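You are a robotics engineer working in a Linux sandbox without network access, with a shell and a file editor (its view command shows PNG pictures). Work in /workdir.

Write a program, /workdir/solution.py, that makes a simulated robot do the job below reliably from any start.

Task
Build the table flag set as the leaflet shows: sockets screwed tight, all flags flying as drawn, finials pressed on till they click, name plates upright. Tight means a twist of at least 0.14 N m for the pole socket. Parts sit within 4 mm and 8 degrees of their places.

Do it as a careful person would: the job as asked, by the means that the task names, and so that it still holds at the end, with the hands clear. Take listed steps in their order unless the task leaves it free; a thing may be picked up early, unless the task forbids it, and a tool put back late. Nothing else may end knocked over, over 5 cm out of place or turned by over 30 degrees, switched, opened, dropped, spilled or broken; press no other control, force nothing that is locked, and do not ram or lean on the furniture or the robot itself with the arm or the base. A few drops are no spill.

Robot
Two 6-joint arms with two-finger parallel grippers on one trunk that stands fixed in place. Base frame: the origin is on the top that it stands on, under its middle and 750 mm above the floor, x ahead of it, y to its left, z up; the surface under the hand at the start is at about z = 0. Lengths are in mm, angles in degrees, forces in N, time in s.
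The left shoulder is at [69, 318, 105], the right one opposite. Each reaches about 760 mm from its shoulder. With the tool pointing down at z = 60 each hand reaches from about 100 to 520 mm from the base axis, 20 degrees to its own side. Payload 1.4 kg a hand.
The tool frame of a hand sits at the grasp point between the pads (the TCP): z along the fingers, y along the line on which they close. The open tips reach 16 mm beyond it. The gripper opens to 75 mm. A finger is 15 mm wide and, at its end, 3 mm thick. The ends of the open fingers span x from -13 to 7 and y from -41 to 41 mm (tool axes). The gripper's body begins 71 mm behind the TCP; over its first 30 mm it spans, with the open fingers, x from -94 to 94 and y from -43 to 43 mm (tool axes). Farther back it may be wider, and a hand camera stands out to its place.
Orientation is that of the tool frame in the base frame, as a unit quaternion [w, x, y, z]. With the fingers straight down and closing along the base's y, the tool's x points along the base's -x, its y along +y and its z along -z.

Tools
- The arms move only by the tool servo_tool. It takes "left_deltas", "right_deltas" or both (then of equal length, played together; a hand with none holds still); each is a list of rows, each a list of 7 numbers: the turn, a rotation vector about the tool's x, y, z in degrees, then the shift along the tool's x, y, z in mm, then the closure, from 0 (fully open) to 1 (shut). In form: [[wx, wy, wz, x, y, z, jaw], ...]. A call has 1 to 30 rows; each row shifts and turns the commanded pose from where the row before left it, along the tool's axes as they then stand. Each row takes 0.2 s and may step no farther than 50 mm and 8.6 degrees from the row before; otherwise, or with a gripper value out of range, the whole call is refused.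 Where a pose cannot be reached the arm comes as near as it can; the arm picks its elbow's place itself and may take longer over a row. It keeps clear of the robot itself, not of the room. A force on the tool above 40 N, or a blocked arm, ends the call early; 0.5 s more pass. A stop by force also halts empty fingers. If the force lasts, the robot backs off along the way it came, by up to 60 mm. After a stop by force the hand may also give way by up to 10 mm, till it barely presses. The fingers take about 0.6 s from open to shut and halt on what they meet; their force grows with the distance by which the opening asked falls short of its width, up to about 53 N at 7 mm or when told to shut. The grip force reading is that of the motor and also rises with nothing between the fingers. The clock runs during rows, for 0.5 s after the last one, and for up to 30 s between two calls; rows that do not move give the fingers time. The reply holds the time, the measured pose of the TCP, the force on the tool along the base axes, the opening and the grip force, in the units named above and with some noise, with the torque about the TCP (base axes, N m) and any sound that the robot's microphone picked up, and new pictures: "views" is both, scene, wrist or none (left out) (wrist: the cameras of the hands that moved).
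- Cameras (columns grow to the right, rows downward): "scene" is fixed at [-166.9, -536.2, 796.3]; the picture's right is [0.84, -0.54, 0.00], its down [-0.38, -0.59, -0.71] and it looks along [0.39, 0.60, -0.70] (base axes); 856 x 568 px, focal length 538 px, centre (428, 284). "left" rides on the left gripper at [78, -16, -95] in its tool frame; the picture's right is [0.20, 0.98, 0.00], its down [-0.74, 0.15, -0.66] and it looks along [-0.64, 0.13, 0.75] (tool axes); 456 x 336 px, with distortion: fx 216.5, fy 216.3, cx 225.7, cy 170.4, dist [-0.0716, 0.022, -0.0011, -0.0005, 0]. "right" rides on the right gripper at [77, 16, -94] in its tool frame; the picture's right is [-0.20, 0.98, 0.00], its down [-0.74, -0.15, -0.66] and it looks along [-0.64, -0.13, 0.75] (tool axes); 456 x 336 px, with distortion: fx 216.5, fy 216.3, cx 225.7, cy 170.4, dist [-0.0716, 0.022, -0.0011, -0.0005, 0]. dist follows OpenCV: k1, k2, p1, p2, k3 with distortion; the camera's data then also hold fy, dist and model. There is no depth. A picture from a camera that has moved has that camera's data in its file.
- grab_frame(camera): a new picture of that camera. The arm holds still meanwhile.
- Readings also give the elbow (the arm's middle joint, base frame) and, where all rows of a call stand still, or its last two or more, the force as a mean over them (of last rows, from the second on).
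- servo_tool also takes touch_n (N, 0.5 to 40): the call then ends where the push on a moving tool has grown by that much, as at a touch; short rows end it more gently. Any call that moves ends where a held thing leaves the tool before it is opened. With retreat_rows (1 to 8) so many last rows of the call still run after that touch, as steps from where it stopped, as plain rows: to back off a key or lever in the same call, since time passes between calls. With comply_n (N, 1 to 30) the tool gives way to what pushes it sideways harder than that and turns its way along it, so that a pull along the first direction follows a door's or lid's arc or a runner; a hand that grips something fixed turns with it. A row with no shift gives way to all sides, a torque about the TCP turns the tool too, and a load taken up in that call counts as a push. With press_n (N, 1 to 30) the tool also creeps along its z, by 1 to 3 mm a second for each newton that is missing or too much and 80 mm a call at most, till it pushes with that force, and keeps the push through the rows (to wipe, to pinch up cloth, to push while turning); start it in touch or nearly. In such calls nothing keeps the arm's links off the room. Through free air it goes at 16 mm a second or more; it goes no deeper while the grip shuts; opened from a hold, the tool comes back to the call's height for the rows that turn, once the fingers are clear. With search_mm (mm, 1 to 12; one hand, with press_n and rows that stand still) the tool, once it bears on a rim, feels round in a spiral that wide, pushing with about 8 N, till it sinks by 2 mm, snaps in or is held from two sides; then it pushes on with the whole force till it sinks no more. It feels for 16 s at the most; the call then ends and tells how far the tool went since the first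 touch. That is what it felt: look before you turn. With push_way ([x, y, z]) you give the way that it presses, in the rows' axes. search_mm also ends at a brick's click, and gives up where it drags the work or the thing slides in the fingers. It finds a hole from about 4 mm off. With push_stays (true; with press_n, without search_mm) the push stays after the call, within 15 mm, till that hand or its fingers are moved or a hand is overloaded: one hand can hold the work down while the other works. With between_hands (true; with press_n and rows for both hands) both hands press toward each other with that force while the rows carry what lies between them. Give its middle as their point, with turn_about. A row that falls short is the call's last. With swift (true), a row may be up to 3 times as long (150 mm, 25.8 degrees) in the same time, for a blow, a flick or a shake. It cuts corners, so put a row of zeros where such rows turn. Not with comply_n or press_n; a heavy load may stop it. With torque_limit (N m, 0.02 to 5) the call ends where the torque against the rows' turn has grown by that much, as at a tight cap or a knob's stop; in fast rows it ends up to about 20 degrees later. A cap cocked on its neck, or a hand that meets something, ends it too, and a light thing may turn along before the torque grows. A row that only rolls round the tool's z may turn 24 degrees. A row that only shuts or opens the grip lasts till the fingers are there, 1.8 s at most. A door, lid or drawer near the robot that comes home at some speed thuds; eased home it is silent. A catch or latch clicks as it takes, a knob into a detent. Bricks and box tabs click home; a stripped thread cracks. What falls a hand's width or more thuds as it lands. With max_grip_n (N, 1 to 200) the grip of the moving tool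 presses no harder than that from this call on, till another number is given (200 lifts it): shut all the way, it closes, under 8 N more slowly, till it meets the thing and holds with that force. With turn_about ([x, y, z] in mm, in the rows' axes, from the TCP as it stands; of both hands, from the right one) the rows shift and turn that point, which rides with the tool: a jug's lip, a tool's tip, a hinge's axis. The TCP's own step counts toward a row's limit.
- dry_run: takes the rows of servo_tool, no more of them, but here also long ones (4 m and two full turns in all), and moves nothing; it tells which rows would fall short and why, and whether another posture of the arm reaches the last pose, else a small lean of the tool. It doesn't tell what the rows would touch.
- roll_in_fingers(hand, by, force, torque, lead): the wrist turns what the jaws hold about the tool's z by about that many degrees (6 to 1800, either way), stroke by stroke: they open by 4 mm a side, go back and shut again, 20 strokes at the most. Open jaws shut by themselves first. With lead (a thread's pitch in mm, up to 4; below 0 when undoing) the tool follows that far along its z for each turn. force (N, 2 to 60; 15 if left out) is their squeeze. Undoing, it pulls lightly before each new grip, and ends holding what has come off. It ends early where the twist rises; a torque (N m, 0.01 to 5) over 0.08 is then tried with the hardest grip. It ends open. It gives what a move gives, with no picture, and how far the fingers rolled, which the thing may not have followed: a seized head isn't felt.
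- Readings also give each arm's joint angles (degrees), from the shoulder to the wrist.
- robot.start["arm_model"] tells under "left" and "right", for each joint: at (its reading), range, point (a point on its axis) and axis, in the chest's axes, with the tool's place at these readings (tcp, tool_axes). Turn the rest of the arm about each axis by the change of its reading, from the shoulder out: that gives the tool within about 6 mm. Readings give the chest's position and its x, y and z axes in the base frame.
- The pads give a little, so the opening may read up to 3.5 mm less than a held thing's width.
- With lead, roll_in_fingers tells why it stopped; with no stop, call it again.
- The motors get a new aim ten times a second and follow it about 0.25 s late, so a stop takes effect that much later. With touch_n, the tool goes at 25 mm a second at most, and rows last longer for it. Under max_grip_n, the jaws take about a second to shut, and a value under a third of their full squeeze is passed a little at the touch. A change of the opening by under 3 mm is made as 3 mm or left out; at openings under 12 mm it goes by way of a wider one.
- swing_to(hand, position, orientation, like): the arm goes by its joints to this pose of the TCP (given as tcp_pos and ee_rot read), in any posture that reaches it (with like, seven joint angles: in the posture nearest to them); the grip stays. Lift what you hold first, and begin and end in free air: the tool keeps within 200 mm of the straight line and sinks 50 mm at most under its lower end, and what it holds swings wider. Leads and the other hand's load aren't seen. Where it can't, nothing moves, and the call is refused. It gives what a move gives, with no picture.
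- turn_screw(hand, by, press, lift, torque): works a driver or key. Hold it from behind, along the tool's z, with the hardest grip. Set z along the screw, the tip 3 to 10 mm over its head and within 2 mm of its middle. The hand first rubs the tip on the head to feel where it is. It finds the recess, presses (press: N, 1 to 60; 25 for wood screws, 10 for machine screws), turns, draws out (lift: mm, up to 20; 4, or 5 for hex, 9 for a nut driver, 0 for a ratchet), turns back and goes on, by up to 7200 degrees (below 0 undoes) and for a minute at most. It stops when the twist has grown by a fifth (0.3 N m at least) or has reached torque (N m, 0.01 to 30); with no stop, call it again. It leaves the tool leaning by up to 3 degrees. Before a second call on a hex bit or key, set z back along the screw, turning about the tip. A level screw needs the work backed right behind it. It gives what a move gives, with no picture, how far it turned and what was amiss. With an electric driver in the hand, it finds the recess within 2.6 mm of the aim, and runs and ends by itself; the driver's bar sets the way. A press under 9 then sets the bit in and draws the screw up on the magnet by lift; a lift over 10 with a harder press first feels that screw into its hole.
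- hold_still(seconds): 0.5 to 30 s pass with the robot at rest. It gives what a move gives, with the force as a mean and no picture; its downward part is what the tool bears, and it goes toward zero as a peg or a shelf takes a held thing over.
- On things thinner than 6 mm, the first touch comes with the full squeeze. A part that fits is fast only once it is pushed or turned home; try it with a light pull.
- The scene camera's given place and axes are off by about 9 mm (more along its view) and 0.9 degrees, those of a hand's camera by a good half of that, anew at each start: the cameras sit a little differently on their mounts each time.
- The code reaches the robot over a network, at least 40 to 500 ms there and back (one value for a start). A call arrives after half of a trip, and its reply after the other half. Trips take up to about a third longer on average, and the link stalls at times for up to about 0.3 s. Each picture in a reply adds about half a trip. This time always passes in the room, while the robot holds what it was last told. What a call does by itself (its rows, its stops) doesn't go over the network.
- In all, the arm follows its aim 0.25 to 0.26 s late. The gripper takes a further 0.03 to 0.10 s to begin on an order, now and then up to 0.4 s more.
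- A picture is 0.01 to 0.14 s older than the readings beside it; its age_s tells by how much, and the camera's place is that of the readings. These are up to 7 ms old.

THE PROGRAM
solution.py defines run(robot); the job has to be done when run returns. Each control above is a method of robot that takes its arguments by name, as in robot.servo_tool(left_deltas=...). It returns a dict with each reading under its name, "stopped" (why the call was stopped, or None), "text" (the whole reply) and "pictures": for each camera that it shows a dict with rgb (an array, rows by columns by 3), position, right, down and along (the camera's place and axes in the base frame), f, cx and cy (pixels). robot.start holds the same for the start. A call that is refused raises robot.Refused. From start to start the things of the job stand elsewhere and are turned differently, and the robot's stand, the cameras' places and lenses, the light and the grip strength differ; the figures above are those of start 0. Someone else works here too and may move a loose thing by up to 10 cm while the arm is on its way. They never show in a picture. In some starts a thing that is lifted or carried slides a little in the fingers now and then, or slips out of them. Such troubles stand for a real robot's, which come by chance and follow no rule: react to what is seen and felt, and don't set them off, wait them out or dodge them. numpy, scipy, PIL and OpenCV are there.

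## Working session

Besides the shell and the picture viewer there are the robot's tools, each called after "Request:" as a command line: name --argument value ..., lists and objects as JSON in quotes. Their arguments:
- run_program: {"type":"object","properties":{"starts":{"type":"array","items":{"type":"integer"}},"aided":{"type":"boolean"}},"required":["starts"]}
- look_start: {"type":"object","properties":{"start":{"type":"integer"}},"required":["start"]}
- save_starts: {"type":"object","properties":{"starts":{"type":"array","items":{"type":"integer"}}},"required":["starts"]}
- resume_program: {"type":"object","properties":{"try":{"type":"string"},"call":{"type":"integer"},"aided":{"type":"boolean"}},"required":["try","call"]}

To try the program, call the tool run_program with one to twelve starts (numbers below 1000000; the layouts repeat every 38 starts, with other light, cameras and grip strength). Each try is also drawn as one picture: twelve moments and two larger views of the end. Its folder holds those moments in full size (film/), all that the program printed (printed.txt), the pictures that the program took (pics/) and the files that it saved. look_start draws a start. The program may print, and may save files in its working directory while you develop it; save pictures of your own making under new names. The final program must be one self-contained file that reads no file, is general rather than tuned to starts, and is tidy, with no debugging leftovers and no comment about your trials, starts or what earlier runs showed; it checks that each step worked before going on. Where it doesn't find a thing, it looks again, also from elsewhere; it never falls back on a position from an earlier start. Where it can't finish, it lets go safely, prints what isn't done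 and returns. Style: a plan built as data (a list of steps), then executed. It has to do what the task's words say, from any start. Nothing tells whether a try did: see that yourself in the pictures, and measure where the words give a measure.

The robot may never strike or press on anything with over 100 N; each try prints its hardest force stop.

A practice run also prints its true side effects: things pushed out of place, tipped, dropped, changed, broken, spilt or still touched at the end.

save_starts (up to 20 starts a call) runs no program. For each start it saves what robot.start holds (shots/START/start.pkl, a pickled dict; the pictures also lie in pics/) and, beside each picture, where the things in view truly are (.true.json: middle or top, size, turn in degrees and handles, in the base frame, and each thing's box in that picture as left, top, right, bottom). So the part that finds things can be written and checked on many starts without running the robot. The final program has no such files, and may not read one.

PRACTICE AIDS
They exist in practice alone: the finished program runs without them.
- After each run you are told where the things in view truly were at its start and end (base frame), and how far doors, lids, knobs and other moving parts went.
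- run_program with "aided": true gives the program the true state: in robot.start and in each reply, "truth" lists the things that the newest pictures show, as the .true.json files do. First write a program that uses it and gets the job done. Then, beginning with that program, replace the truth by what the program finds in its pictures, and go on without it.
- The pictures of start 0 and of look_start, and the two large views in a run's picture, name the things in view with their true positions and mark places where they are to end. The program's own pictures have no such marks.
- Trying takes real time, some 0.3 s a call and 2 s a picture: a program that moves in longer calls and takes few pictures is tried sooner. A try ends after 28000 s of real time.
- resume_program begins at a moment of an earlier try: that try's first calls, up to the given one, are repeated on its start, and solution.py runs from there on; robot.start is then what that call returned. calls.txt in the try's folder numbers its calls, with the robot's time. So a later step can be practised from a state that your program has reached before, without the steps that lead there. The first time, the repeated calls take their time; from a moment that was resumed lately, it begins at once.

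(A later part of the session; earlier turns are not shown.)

```bash
cd /workdir && c=$(grep "^== ck" runs/040_start75/out.txt | grep "plate" | head -1 | awk '{print $3}'); ./seg.sh 040_start75 $c 105 125 | grep -v "board seen\|confirmed\|pick miss\|^##";  python - <<EOF
from tt import *
track('040_start75','germany name',$c,1400)
track('040_start75','china name',$c,1400)
EOF
```

```text
== ck 1049 clock 3123 cpu 167 next 0 stand the China plate in its slot
China plate scores 0.64 0.87 (known 0.64 0.87), 1.3 mm from where it was, lean 2
move: right cost 2.8 w 3.8 grasp at [-4.91 0. 31.73] tilt 20 goal [294.66 99.54 22.66] lean 5
in hand: width 3.1 support 0.90 n 37 [ 1.07 0.13 0.31 -0.24 -0.18 -0.11] [0.7 0.23 0.91 0.27 1.13 0.31]
move: right cost 2.6 w 3.8 grasp at [-6. -0.16 28.67] tilt 20 goal [294.66 99.54 22.66] lean 5
in hand: width 3.1 support 0.62 n 39 [-1.49 0.56 -0.85 2.13 -0. 0.04] [0.58 0.22 0.91 0.31 0.95 0.26]
base seen 0.09 0.80 [ 0.25 -0.68 0.15] [-0.02 -0.27 -0.09]
in hand: width 3.1 support 0.54 n 37 [ 0.81 -0.66 0.69 -2.28 -0.89 -0.54] [0.62 0.26 0.92 0.29 1.06 0.34]
base seen 0.09 0.74 [ 0.22 -0.08 0.63] [-0.05 0.04 -0.01]
peck [0. 0.] above [-0.22 -0.13 2.69] reached [ 0.27 -0.35 -7.05] [ 0.27 -0.35 -7.05] [0.6 1.1 2. ]
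pushed to (4.5, 7.0) [-0.58 -2.54 3.5 7.81 -0.26 0.79] 3.4
pushed to (4, 4) [-1.3 -0.89 2.4 5.24 0.27 0.59] 3.4
pushed to (3, 1) [-1.7 -0.23 2.64 2.29 0.22 0.34] 3.4
pushed to (2, -1, 2) [-2.1 0.12 2.78 -0.22 0.27 0.74] 3.4
pushed to (2, -1, -2) [-1.68 -0.01 2.72 -0.25 0.29 -0.83] 3.4
pushed to (1, 0) [-2.36 0.2 2.77 0.01 0.1 -0.33] 3.4
base seen 0.09 0.78 [-0.12 0.35 0.14] [ 0.03 0.08 -0.01]
base seen 0.28 0.73 [ 1.17 -1.41 -2.32] [-0. 0.05 -0.24]
seat support 0.78
in seat? China plate 6.984805213068466 [-2.69 -0.95 3.32]
China plate scores 0.66 0.80 (known 0.66 0.80), 2.3 mm from where it was, lean 7
base seen 0.38 0.84 [-0.54 -0.76 -1.12] [0.06 0.1 0.16]
in seat? China plate 7.1424953211345965 [-3.38 -1.91 2.86]
in seat? China plate 7.1424953211345965 [-3.38 -1.91 2.86]
TROUBLE at call 1093 []
stand the China plate in its slot: the China plate is not in its seat
== ck 1093 clock 3240 cpu 170 next 0 stand the Germany plate in its slot
Germany plate scores 0.94 0.94 (known 0.94 0.94), 2.6 mm from where it was, lean 2
move: right cost 2.9 w 3.8 grasp at [-2.31 0. 33. ] tilt 0 goal [ 296.84 -106.62 22.33] lean 8
the Germany plate has slid in the fingers (0.68)
in hand: width 3.1 support 0.96 n 34 [-0.83 0.53 -6.86 -0.21 -1.93 -0.18] [0.49 0.26 1.83 0.29 0.9 0.27]
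move: right cost 2.4 w 3.8 grasp at [-1.08 -0.58 39.75] tilt 2 goal [ 296.84 -106.62 22.33] lean 8
in hand: width 3.1 support 1.00 n 34 [ 0.3 -0.06 0.18 0.21 0.46 0.34] [0.38 0.21 1.08 0.24 0.83 0.26]
base seen 0.42 0.83 [0.48 0.39 0.38] [0.01 0.02 0.02]
in hand: width 3.1 support 0.99 n 34 [ 0.21 -0.06 0.06 -0.27 -0.49 0.01] [0.38 0.21 1.07 0.24 0.82 0.26]
base seen 0.41 0.75 [0.14 0.04 0.35] [-0.05 -0.07 -0.25]
peck [0. 0.] above [-0.28 0.2 2.42] reached [ 0.85 0.06 -5.91] [ 0.85 0.06 -5.91] [0.5 1.6 3.5]
pushed to (4.5, 7.0) [-1.46 -1.79 6.47 8.51 -0.1 1.45] 3.4
pushed to (4, 4) [-1.85 -0.21 6.57 5.87 0.11 1.12] 3.4
pushed to (3, 1) [-2.06 0.36 6.12 2.49 -0.24 0.54] 3.4
pushed to (2, -1, 2) [-2.76 1.68 5.8 0.21 -0.54 1.29] 3.4
pushed to (2, -1, -2) [-1.86 1. 5.82 -0.4 -0.03 -0.63] 3.4
pushed to (1, 0) [-1.77 0.7 5.77 0.13 -0.37 -0.08] 3.4
TROUBLE at call 1125 []
stand the Germany plate in its slot: the Germany plate doesn't go down into its slot
in hand: width 3.4 support 0.92 n 33 [ 0.07 -0. 0.17 0.98 -1.16 -0.48] [0.36 0.22 1.08 0.26 0.75 0.29]
== ck 1127 clock 3320 cpu 173 next 0 stand the Germany plate in its slot
move: right cost 2.4 w 3.8 grasp at [-1.5 -0.35 39.37] tilt 3 goal [ 297.09 -106.21 23.03] lean 6
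in hand: width 3.4 support 0.92 n 34 [-0.34 0.07 -0.19 -0.49 0.4 0.19] [0.38 0.21 1.08 0.25 0.94 0.28]
base seen 0.40 0.94 [ 0.28 2.06 -0.69] [-0.02 -0.21 0.08]
in hand: width 3.4 support 0.92 n 34 [-0.06 -0.03 -0.01 -0.17 -0.02 -0.09] [0.38 0.21 1.08 0.25 0.86 0.27]
base seen 0.43 0.91 [ 0.01 -0.19 0.1 ] [-0.02 0.01 0.01]
peck [0. 0.] above [ 0.22 -0.61 2.39] reached [ 0.41 -0.98 -3.11] [ 0.29 -0.61 -5.22] [0.4 1. 4.4]
pushed to (4.5, 7.0) [-1.01 -0.69 5.8 9.02 -0.07 1.16] 3.4
pushed to (4, 4) [-1.6 0.71 5.53 6.34 -0.12 0.77] 3.4
pushed to (3, 1) [-1.36 1.08 5.33 2.69 -0.18 0.22] 3.4
pushed to (2, -1, 2) [-2.56 2.79 4.96 0.56 -0.26 1.12] 3.4
pushed to (2, -1, -2) [-1.77 1.87 4.68 0.03 0. -0.77] 3.4
pushed to (1, 0) [-1.57 1.51 4.6 0.48 -0.26 -0.14] 3.4
TROUBLE at call 1145 []
stand the Germany plate in its slot: the Germany plate doesn't go down into its slot
in hand: width 3.4 support 0.90 n 34 [ 0.13 -0.24 0.4 0.22 0.18 -0.18] [0.38 0.21 1.08 0.24 0.82 0.27]
== ck 1147 clock 3363 cpu 173 next 0 stand the Germany plate in its slot
move: right cost 2.6 w 3.8 grasp at [-1.31 -0.2 39.16] tilt 3 goal [ 297.78 -104.34 22.49] lean 8
in hand: width 3.4 support 0.95 n 33 [ 0.38 0.2 -0.13 0.35 -0.27 0.35] [0.37 0.21 1.08 0.25 0.82 0.28]
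base seen 0.39 0.88 [-0.31 0.43 0.93] [ 0.03 0.2 -0.07]
in hand: width 3.4 support 0.90 n 34 [-0.42 -0.12 0.03 -0.65 1.78 -0.48] [0.42 0.21 1.08 0.25 0.97 0.28]
base seen 0.41 0.85 [-0.23 -0.51 0.12] [-0. 0.11 0.17]
peck [0. 0.] above [ 0.23 -0.24 3.17] reached [ 0.46 0.15 -4.22] [ 0.46 0.15 -4.22] [ 0.2 -0.2 5.2]
pushed to (4.5, 7.0) [-1.15 1.99 5.97 9.55 -0.05 1.26] 3.4
pushed to (4, 4) [-1.26 3.15 4.9 7.03 -0. 0.72] 3.4
pushed to (3, 1) [-1.23 4.63 4.63 3.47 0.35 0.27] 3.4
pushed to (2, -1, 2) [-2.46 5.85 4.47 1.09 -0.14 0.92] 3.4
pushed to (2, -1, -2) [-1.2 4.99 4.27 0.67 0.16 -1.05] 3.4
pushed to (1, 0) [-1.47 4.74 4.21 1.22 -0.14 -0.24] 3.4
TROUBLE at call 1163 []
stand the Germany plate in its slot: the Germany plate doesn't go down into its slot
in hand: width 3.4 support 0.89 n 35 [-0.85 -0.01 -0.14 0.24 0.68 0.26] [0.44 0.21 1.07 0.25 0.97 0.27]
== ck 1165 clock 3402 cpu 173 next 0 stand the Germany plate in its slot
move: right cost 2.2 w 3.8 grasp at [-0.69 -0.26 39.35] tilt 1 goal [ 297.18 -104.41 23.53] lean 8
in hand: width 3.4 support 0.95 n 35 [-0.76 0.11 -0.19 0.32 -1.13 0.38] [0.4 0.21 1.07 0.25 0.92 0.26]
base seen 0.43 0.88 [ 0.36 0.34 -0.45] [ 0.01 -0.12 -0.1 ]
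in hand: width 3.4 support 0.88 n 34 [ 1.6 -0.22 0.45 -0.7 0.76 -0.62] [0.64 0.22 1.08 0.27 1.53 0.32]
base seen 0.41 0.83 [ 0.36 -0.86 0.26] [-0.06 0.16 -0.08]
peck [0. 0.] above [-0.37 0.12 3.72] reached [-3.73 1.76 -1.86] [-2.52 1.68 -5.75] [0.2 2.2 4. ]
pushed to (4.5, 7.0) [-1.03 -6.4 6.58 7.82 -0.21 1.26] 3.4
pushed to (4, 4) [-1.6 -4.8 6.48 4.7 -0.12 0.84] 3.4
pushed to (3, 1) [-2.17 -3.76 5.99 1.42 -0.05 0.43] 3.4
pushed to (2, -1, 2) [-2.66 -2.81 5.84 -0.84 -0.35 1.1 ] 3.4
pushed to (2, -1, -2) [-1.7 -3.75 5.67 -1.23 -0.13 -0.93] 3.4
pushed to (1, 0) [-2.16 -3.85 5.59 -0.87 -0.33 -0.27] 3.4
TROUBLE at call 1181 []
1051 (348, -350, 25, 0, 0); 1062 (348, -349, 25, 0, 0); 1108 (350, -349, 46, 0, 1); 1110 (283, -104, 65, 91, 10); 1113 (285, -103, 52, 91, 10); 1127 (286, -106, 63, 90, 10); 1129 (286, -103, 67, 91, 13); 1132 (286, -100, 54, 91, 13); 1147 (285, -103, 66, 91, 8); 1149 (285, -101, 68, 92, 15); 1152 (285, -101, 56, 92, 15); 1165 (284, -98, 65, 91, 10); 1167 (284, -99, 69, 92, 15); 1169 (284, -97, 56, 91, 15); 1183 (286, -108, 69, 90, 8); 1186 (285, -101, 70, 90, 10); 1188 (284, -101, 56, 91, 11); 1201 (286, -103, 44, 90, 10); 1292 (284, -102, 77, 90, 12); 1294 (288, -99, 76, 92, 12); 1297 (281, -99, 60, 91, 13); 1311 (284, -105, 44, 90, 9); 
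1051 (348, -385, 25, 0, 0); 1062 (348, -384, 59, 0, 1); 1066 (284, 101, 67, 91, 9); 1068 (287, 103, 54, 91, 11); 1083 (288, 98, 44, 90, 6); 1250 (287, 99, 77, 90, 6); 1253 (287, 92, 68, 90, 6); 1255 (287, 93, 52, 90, 5); 1268 (289, 96, 39, 90, 0); 1292 (288, 96, 39, 89, 0); 
```

```bash
cd /workdir && wc -l src/*.py
```

```text
   151 src/a_geometry.py
   158 src/b_shapes.py
    30 src/c_colours.py
   251 src/d_vision.py
   177 src/e_calibration.py
   235 src/f_arm.py
   104 src/g_planning.py
    51 src/h_parts.py
   252 src/h_search.py
   190 src/i_cell.py
   148 src/j_moves.py
    79 src/k_stock.py
   530 src/l_handling.py
   171 src/m_fitting.py
   104 src/n_sockets.py
    51 src/o_poles.py
   199 src/p_flags.py
    57 src/q_finials.py
    49 src/r_plates.py
   100 src/s_plan.py
  3087 total
```

```bash
cd /workdir && cat src/m_fitting.py src/o_poles.py
```

```text
# ---------------------------------------------------------------- bringing a part into its seat

HOVER = 3.0


def seat(cell, place, height):
    return cell.base.pose @ shift(*place, height)


def sight_base(cell, views, point):
    """Sets the base, with all that is on it, to where the views show it near a point."""
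    seen = sight_stand(cell, cell.base, views, point)
    if seen.support < 0.45:
        cell.lost.add(cell.base)
        raise Trouble("the base has moved")
    if seen.support > 0:
        move_along(cell, cell.base, seen.pose)


def by_base(cell, view, point):
    """The view, moved so that it shows the base where that is taken to be."""
    seen = sight_stand(cell, cell.base, [view], point)
    return view.moved(cell.base.pose @ inverse(seen.pose), 0.4) if seen.support > 0.45 else view


def check_seat(cell, kind, k, view=None):
    """Makes sure from two sides that a part is in its seat. One that is found elsewhere counts as loose again."""
    part = cell.mounted[kind, k]
    in_base = inverse(cell.base.pose) @ part.pose

    def misplaced(seen):
        rises = carry(seen, kind.corners)[:, Z] - carry(cell.base.pose @ in_base, kind.corners)[:, Z]
        print("    in seat?", kind.name, rises.max(), (inverse(cell.base.pose @ in_base) @ seen)[:3, 3])
        return np.abs(rises).max() > 4.5 or length((inverse(cell.base.pose @ in_base) @ seen)[:2, 3]) > 5

    if view:
        sight_base(cell, [view], part.pose[:3, 3])
        views = [view, by_base(cell, cell.look_at(part.pose[:3, 3] + 35 * UP, 180, skip=[part], square_to=view, elevation=40), part.pose[:3, 3])]
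        seen = fit_thing(kind, part.pose, views, cell.others(part), (1.5, 1.5, 2, 3, 3, 3), (5, 3, 2))
        print(f"    seat support {seen.support:.2f}")
        if seen.support > 0.65 and not misplaced(seen.pose):
            return
    views, found = locate(cell, part), part.pose
    if length(found[:3, 3] - (cell.base.pose @ in_base)[:3, 3]) < 30:
        sight_base(cell, views, found[:3, 3])
    part.pose = found if misplaced(found) else cell.base.pose @ in_base
    if misplaced(found):
        del cell.mounted[kind, k]
        raise Trouble(f"the {kind.name} is not in its seat")


def sight_top(top, views, part):
    """Sets the top of a pole to where the views show it under a held part; tells whether they fix its place."""
    start = best_shift(top.kind.drawn, top.pose, [view.without([part]) for view in views], 12)
    fit = fit_outline(top.kind.drawn, start, views, (2, 2, 2, 1, 1, 0.1), part.pieces(), (3, 2, 2))
    print(f"    top seen {fit.support:.2f} n {fit.count}", fit.pose[:3, 3] - top.pose[:3, 3], fit.spread[:3], "from foot", fit.pose[:3, 3] - part.pose[:3, 3])
    if fit.support > 0.5:
        top.pose, top.support = pose(top.pose[:3, :3], fit.pose[:3, 3]), fit.support
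    return fit.support > 0.5 and fit.spread[:2].max() < 0.7


def likeliest_spot(misses, capture, sight_line):
    """Where a hole most likely is, from its supposed place, after the part has met its rim at these spots.

    The flatter the camera's line of sight, the less it tells about the distance."""
    steps = np.arange(-8, 8.1, 0.25)
    spots, along = np.dstack(np.meshgrid(steps, steps)), unit(sight_line[:2])
    stretch = np.clip(1.3 * length(sight_line[:2]) / abs(sight_line[Z]), 1, 2.5)
    belief = (1 + (length(spots - (spots @ along)[..., None] * along * (1 - 1 / stretch)) / 2) ** 2) ** -2.5
    for miss in misses:
        belief *= 1 - 0.92 * np.exp(-length((spots - miss) / capture) ** 4)
    return spots.reshape(-1, 2)[cv2.GaussianBlur(belief, (0, 0), sigmaX=2 * capture[0], sigmaY=2 * capture[1]).argmax()]


def insert(cell, move, target, rim, capture, probe, watched=False):
    """Feels the held part into a hole or onto a pin of the target, whose rim lies that high above the move's goal.

    capture is how far off the part may be along the target's x and y, and probe how far below the rim it is sent.
    Where it is to be watched, where its own camera looks too flatly, or after misses, the other hand looks on from the side."""
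    arm, part = move.arm, move.arm.held
    at_rim = inverse(target.pose) @ move.goal @ shift(z=rim)

    def tool(height):
        return target.pose @ shift(*aside, height) @ at_rim @ arm.grasp

    def place():
        return (inverse(target.pose) @ part.pose)[:3, 3] - at_rim[:3, 3]

    def line_up(height, tries):
        return arm.line_up(tool(height), -UP, 0.45 * min(capture), tries, inverse(arm.grasp)[:3, 3])

    def take_sight(helped):
        """Looks where the target lies under the part, and gives the line of sight."""
        views = [check_grip(arm)]
        sight_line = (inverse(target.pose) @ views[0].camera)[:3, 3] - at_rim[:3, 3]
        for _ in range(2):
            views += side_views(cell, arm, views) if helped or unit(sight_line)[Z] < 0.5 else []
            if len(views) > 1:
                fit_grasp(arm, views)
                arm.taken = arm.grasp
            if target is cell.base:
                sight_base(cell, views, (target.pose @ at_rim)[:3, 3])
            if target is cell.base or sight_top(target, views, part):
                break
        if target is not cell.base and not target.support > 0.5:
            cell.lost.add(min(cell.all(POLE), key=lambda pole: pole.distance(target.pose[None, :3, 3])))
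            raise Trouble("the top of the pole is not to be seen")
        return UP if len(views) > 1 else sight_line

    def peck():
        """Lowers the part, shaking it a little if it stands on the rim, and tells whether it went in."""
        above = place()
        arm.glide(shift(z=-above[Z] - probe) @ arm.tool, 3)
        first = place()
        if place()[Z] > -0.55 * probe:
            arm.servo(arm.aim + SHAKE)
        if -0.15 * probe > place()[Z] > -0.55 * probe:
            push(arm, 4)
        print("    peck", aside, "above", above, "reached", first, place(), arm.force)
        misses.append(above[:2])
        return place()[Z] < -0.55 * probe and length(place()[:2] / np.add(capture, 6)) < 1

    aside = np.zeros(2)
    cell.go(arm, arm.postures(tool(HOVER + 14)))
    if target is cell.base:
        sight_base(cell, [check_grip(arm)], (target.pose @ at_rim)[:3, 3])
    for series in range(4):
        aside, misses = np.zeros(2), []
        arm.renew_aim(120)
        line_up(HOVER + 4 * (target is not cell.base), 1)
        sight_line = take_sight(watched or series > 0)
        for _ in range(2 + series if target is cell.base else 1 + series // 2):
            aside = likeliest_spot(misses, np.array(capture), sight_line)
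            if line_up(HOVER, 4) > 3:
                arm.stale = np.inf
            elif peck():
                return
            arm.glide(shift(z=HOVER + 9 - place()[Z]) @ arm.tool, 5)
            if arm.stale == np.inf:
                break
    raise Trouble(f"the {part.kind.name} doesn't find its seat")


def push(arm, force, at=None, **options):
    """Bears straight down with a force, where the tool is or at another pose, shaking the joints so that all of it comes through."""
    posture = arm.joints if at is None else arm.postures(at)
    aim = (arm.read if at is None else arm.build.read_joints(posture, 0)) + arm.push_offset(posture, force)
    aims = np.concatenate([np.linspace(arm.aim, aim, int(np.abs(aim - arm.aim).max() / 2) + 4)[1:], aim + 0.6 * SHAKE])
    if force and arm.first_short(aims) is not None or arm.drive(aims, **options):
        arm.shunned.append(posture)
        raise Trouble(f"the {arm.name} arm can't bear down in that posture")


def lower(arm, rest, rim, drop, **options):
    """Slides the held part from a rim that high straight down to the height of a pose, or so near it that it may drop the rest."""
    top, height = arm.tool, rest[2, 3]
    for _ in range(8):
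        left = arm.held.pose[2, 3] - height
        goal = shift(z=arm.tool[2, 3] - top[2, 3] - min(left + 2, 22)) @ top
        arm.glide(goal, 4, **options)
        if arm.tool[2, 3] - goal[2, 3] > 5 and arm.held.pose[2, 3] - height < rim - 14:
            arm.servo(arm.aim + SHAKE)
        print("    lower", arm.held.pose[2, 3] - height, offset(arm.tool, top), arm.force, arm.reply[arm.name + "_grasp_force"], arm.width)
        if length(offset(arm.tool, top)[:2]) > 3.9:
            raise Trouble(f"the {arm.held.kind.name} goes down beside its seat")
        if left < 20 or arm.tool[2, 3] - goal[2, 3] > 8:
            break
    if arm.held.pose[2, 3] - height > drop:
        raise Trouble(f"the {arm.held.kind.name} sticks on its way down")


# ---------------------------------------------------------------- poles

POLE_GRIPS = Grips(POLE, 7.7, 24, 30, lambda x, height, tilt, depth: ((height - 60) / 45) ** 2 + ((abs(tilt) - 55) / 40) ** 2 + ((depth - 5) / 7) ** 2 + (tilt > 0),
                   [0], (48, 56, 64, 100, 120, 140), ROUND, np.arange(-130, 131, 10), (2, 6, 10))
POLE_PINCH_GRIPS = Grips(POLE, 7.7, 22, 30, lambda x, height, tilt, depth: 1.5 + ((height - 64) / 45) ** 2 + ((abs(tilt) - 90) / 25) ** 2 + (tilt > 0),
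                         [0], (54, 64, 98), ROUND, both_ways(range(60, 121, 10)), (11, 13), press=2)
POLE_SEATED, SOCKET_DEPTH = 36.0, 24.0
COLLAR_TOP, POLE_TOP = POLE_SEATED + 83, POLE_SEATED + 158


def pole_errand(cell, pole, k):
    def move(arm, grips, grasps, costs):
        return cheapest_move(cell, arm, pole, grips, grasps, costs, all_round(seat(cell, STUDS[k], POLE_SEATED)), 0, 40)

    return Errand(pole, (POLE_GRIPS, POLE_PINCH_GRIPS), 40, move)


def lay_down_pole(cell, thing):
    """Lays the nearest pole that stands in the way to a thing on the table, where it can be taken again; tells whether there was one."""
    near = {pole: length((pole.middle() - thing.middle())[:2]) for pole in cell.loose(POLE) if lean(pole.pose) < 45}
    for pole in sorted((pole for pole in near if near[pole] < 110), key=near.get):
        views = locate(cell, pole)
        moves = resting_moves(cell, pole, holds(cell, pole_errand(cell, pole, 1), pole), POLE.rests[1], (0, -5, 5, -10, 10))
        move = cheapest(move for move in itertools.islice(moves, 8) for lying in [Thing(POLE, move.resting)]
                        if next_move(cell, pole_errand(cell, lying, 1), lying, 0))
        if move:
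            print("    lay down", move.cost, move.resting[:3, 3], move.grasp[:3, 3], lean(move.grasp), lean(move.goal))
            pick(cell, pole, move, views, 40)
            set_down(cell, move, LIFT)
            return True
    return False


def place_pole(cell, k):
    if (POLE, k) in cell.mounted:
        return check_seat(cell, POLE, k)
    move = fetch(cell, POLE, pole_errand, k)
    arm, pole = move.arm, move.arm.held
    insert(cell, move, cell.base, SOCKET_DEPTH, (1.3, 1.3), 10, watched=True)
    lower(arm, seat(cell, STUDS[k], POLE_SEATED), SOCKET_DEPTH, 14)
    sight_base(cell, [check_grip(arm)], seat(cell, STUDS[k], POLE_SEATED)[:3, 3])
    astray = (inverse(seat(cell, STUDS[k], POLE_SEATED)) @ pole.pose @ shift(z=SOCKET_DEPTH))[:2, 3]
    print("    pole astray", astray)
    if length(astray) > 8:
        raise Trouble("the pole stands beside its socket")
    let_go(arm)
    pole.pose, cell.mounted[POLE, k] = seat(cell, STUDS[k], POLE_SEATED), pole
    withdraw(arm)
    check_seat(cell, POLE, k, arm.look())
```

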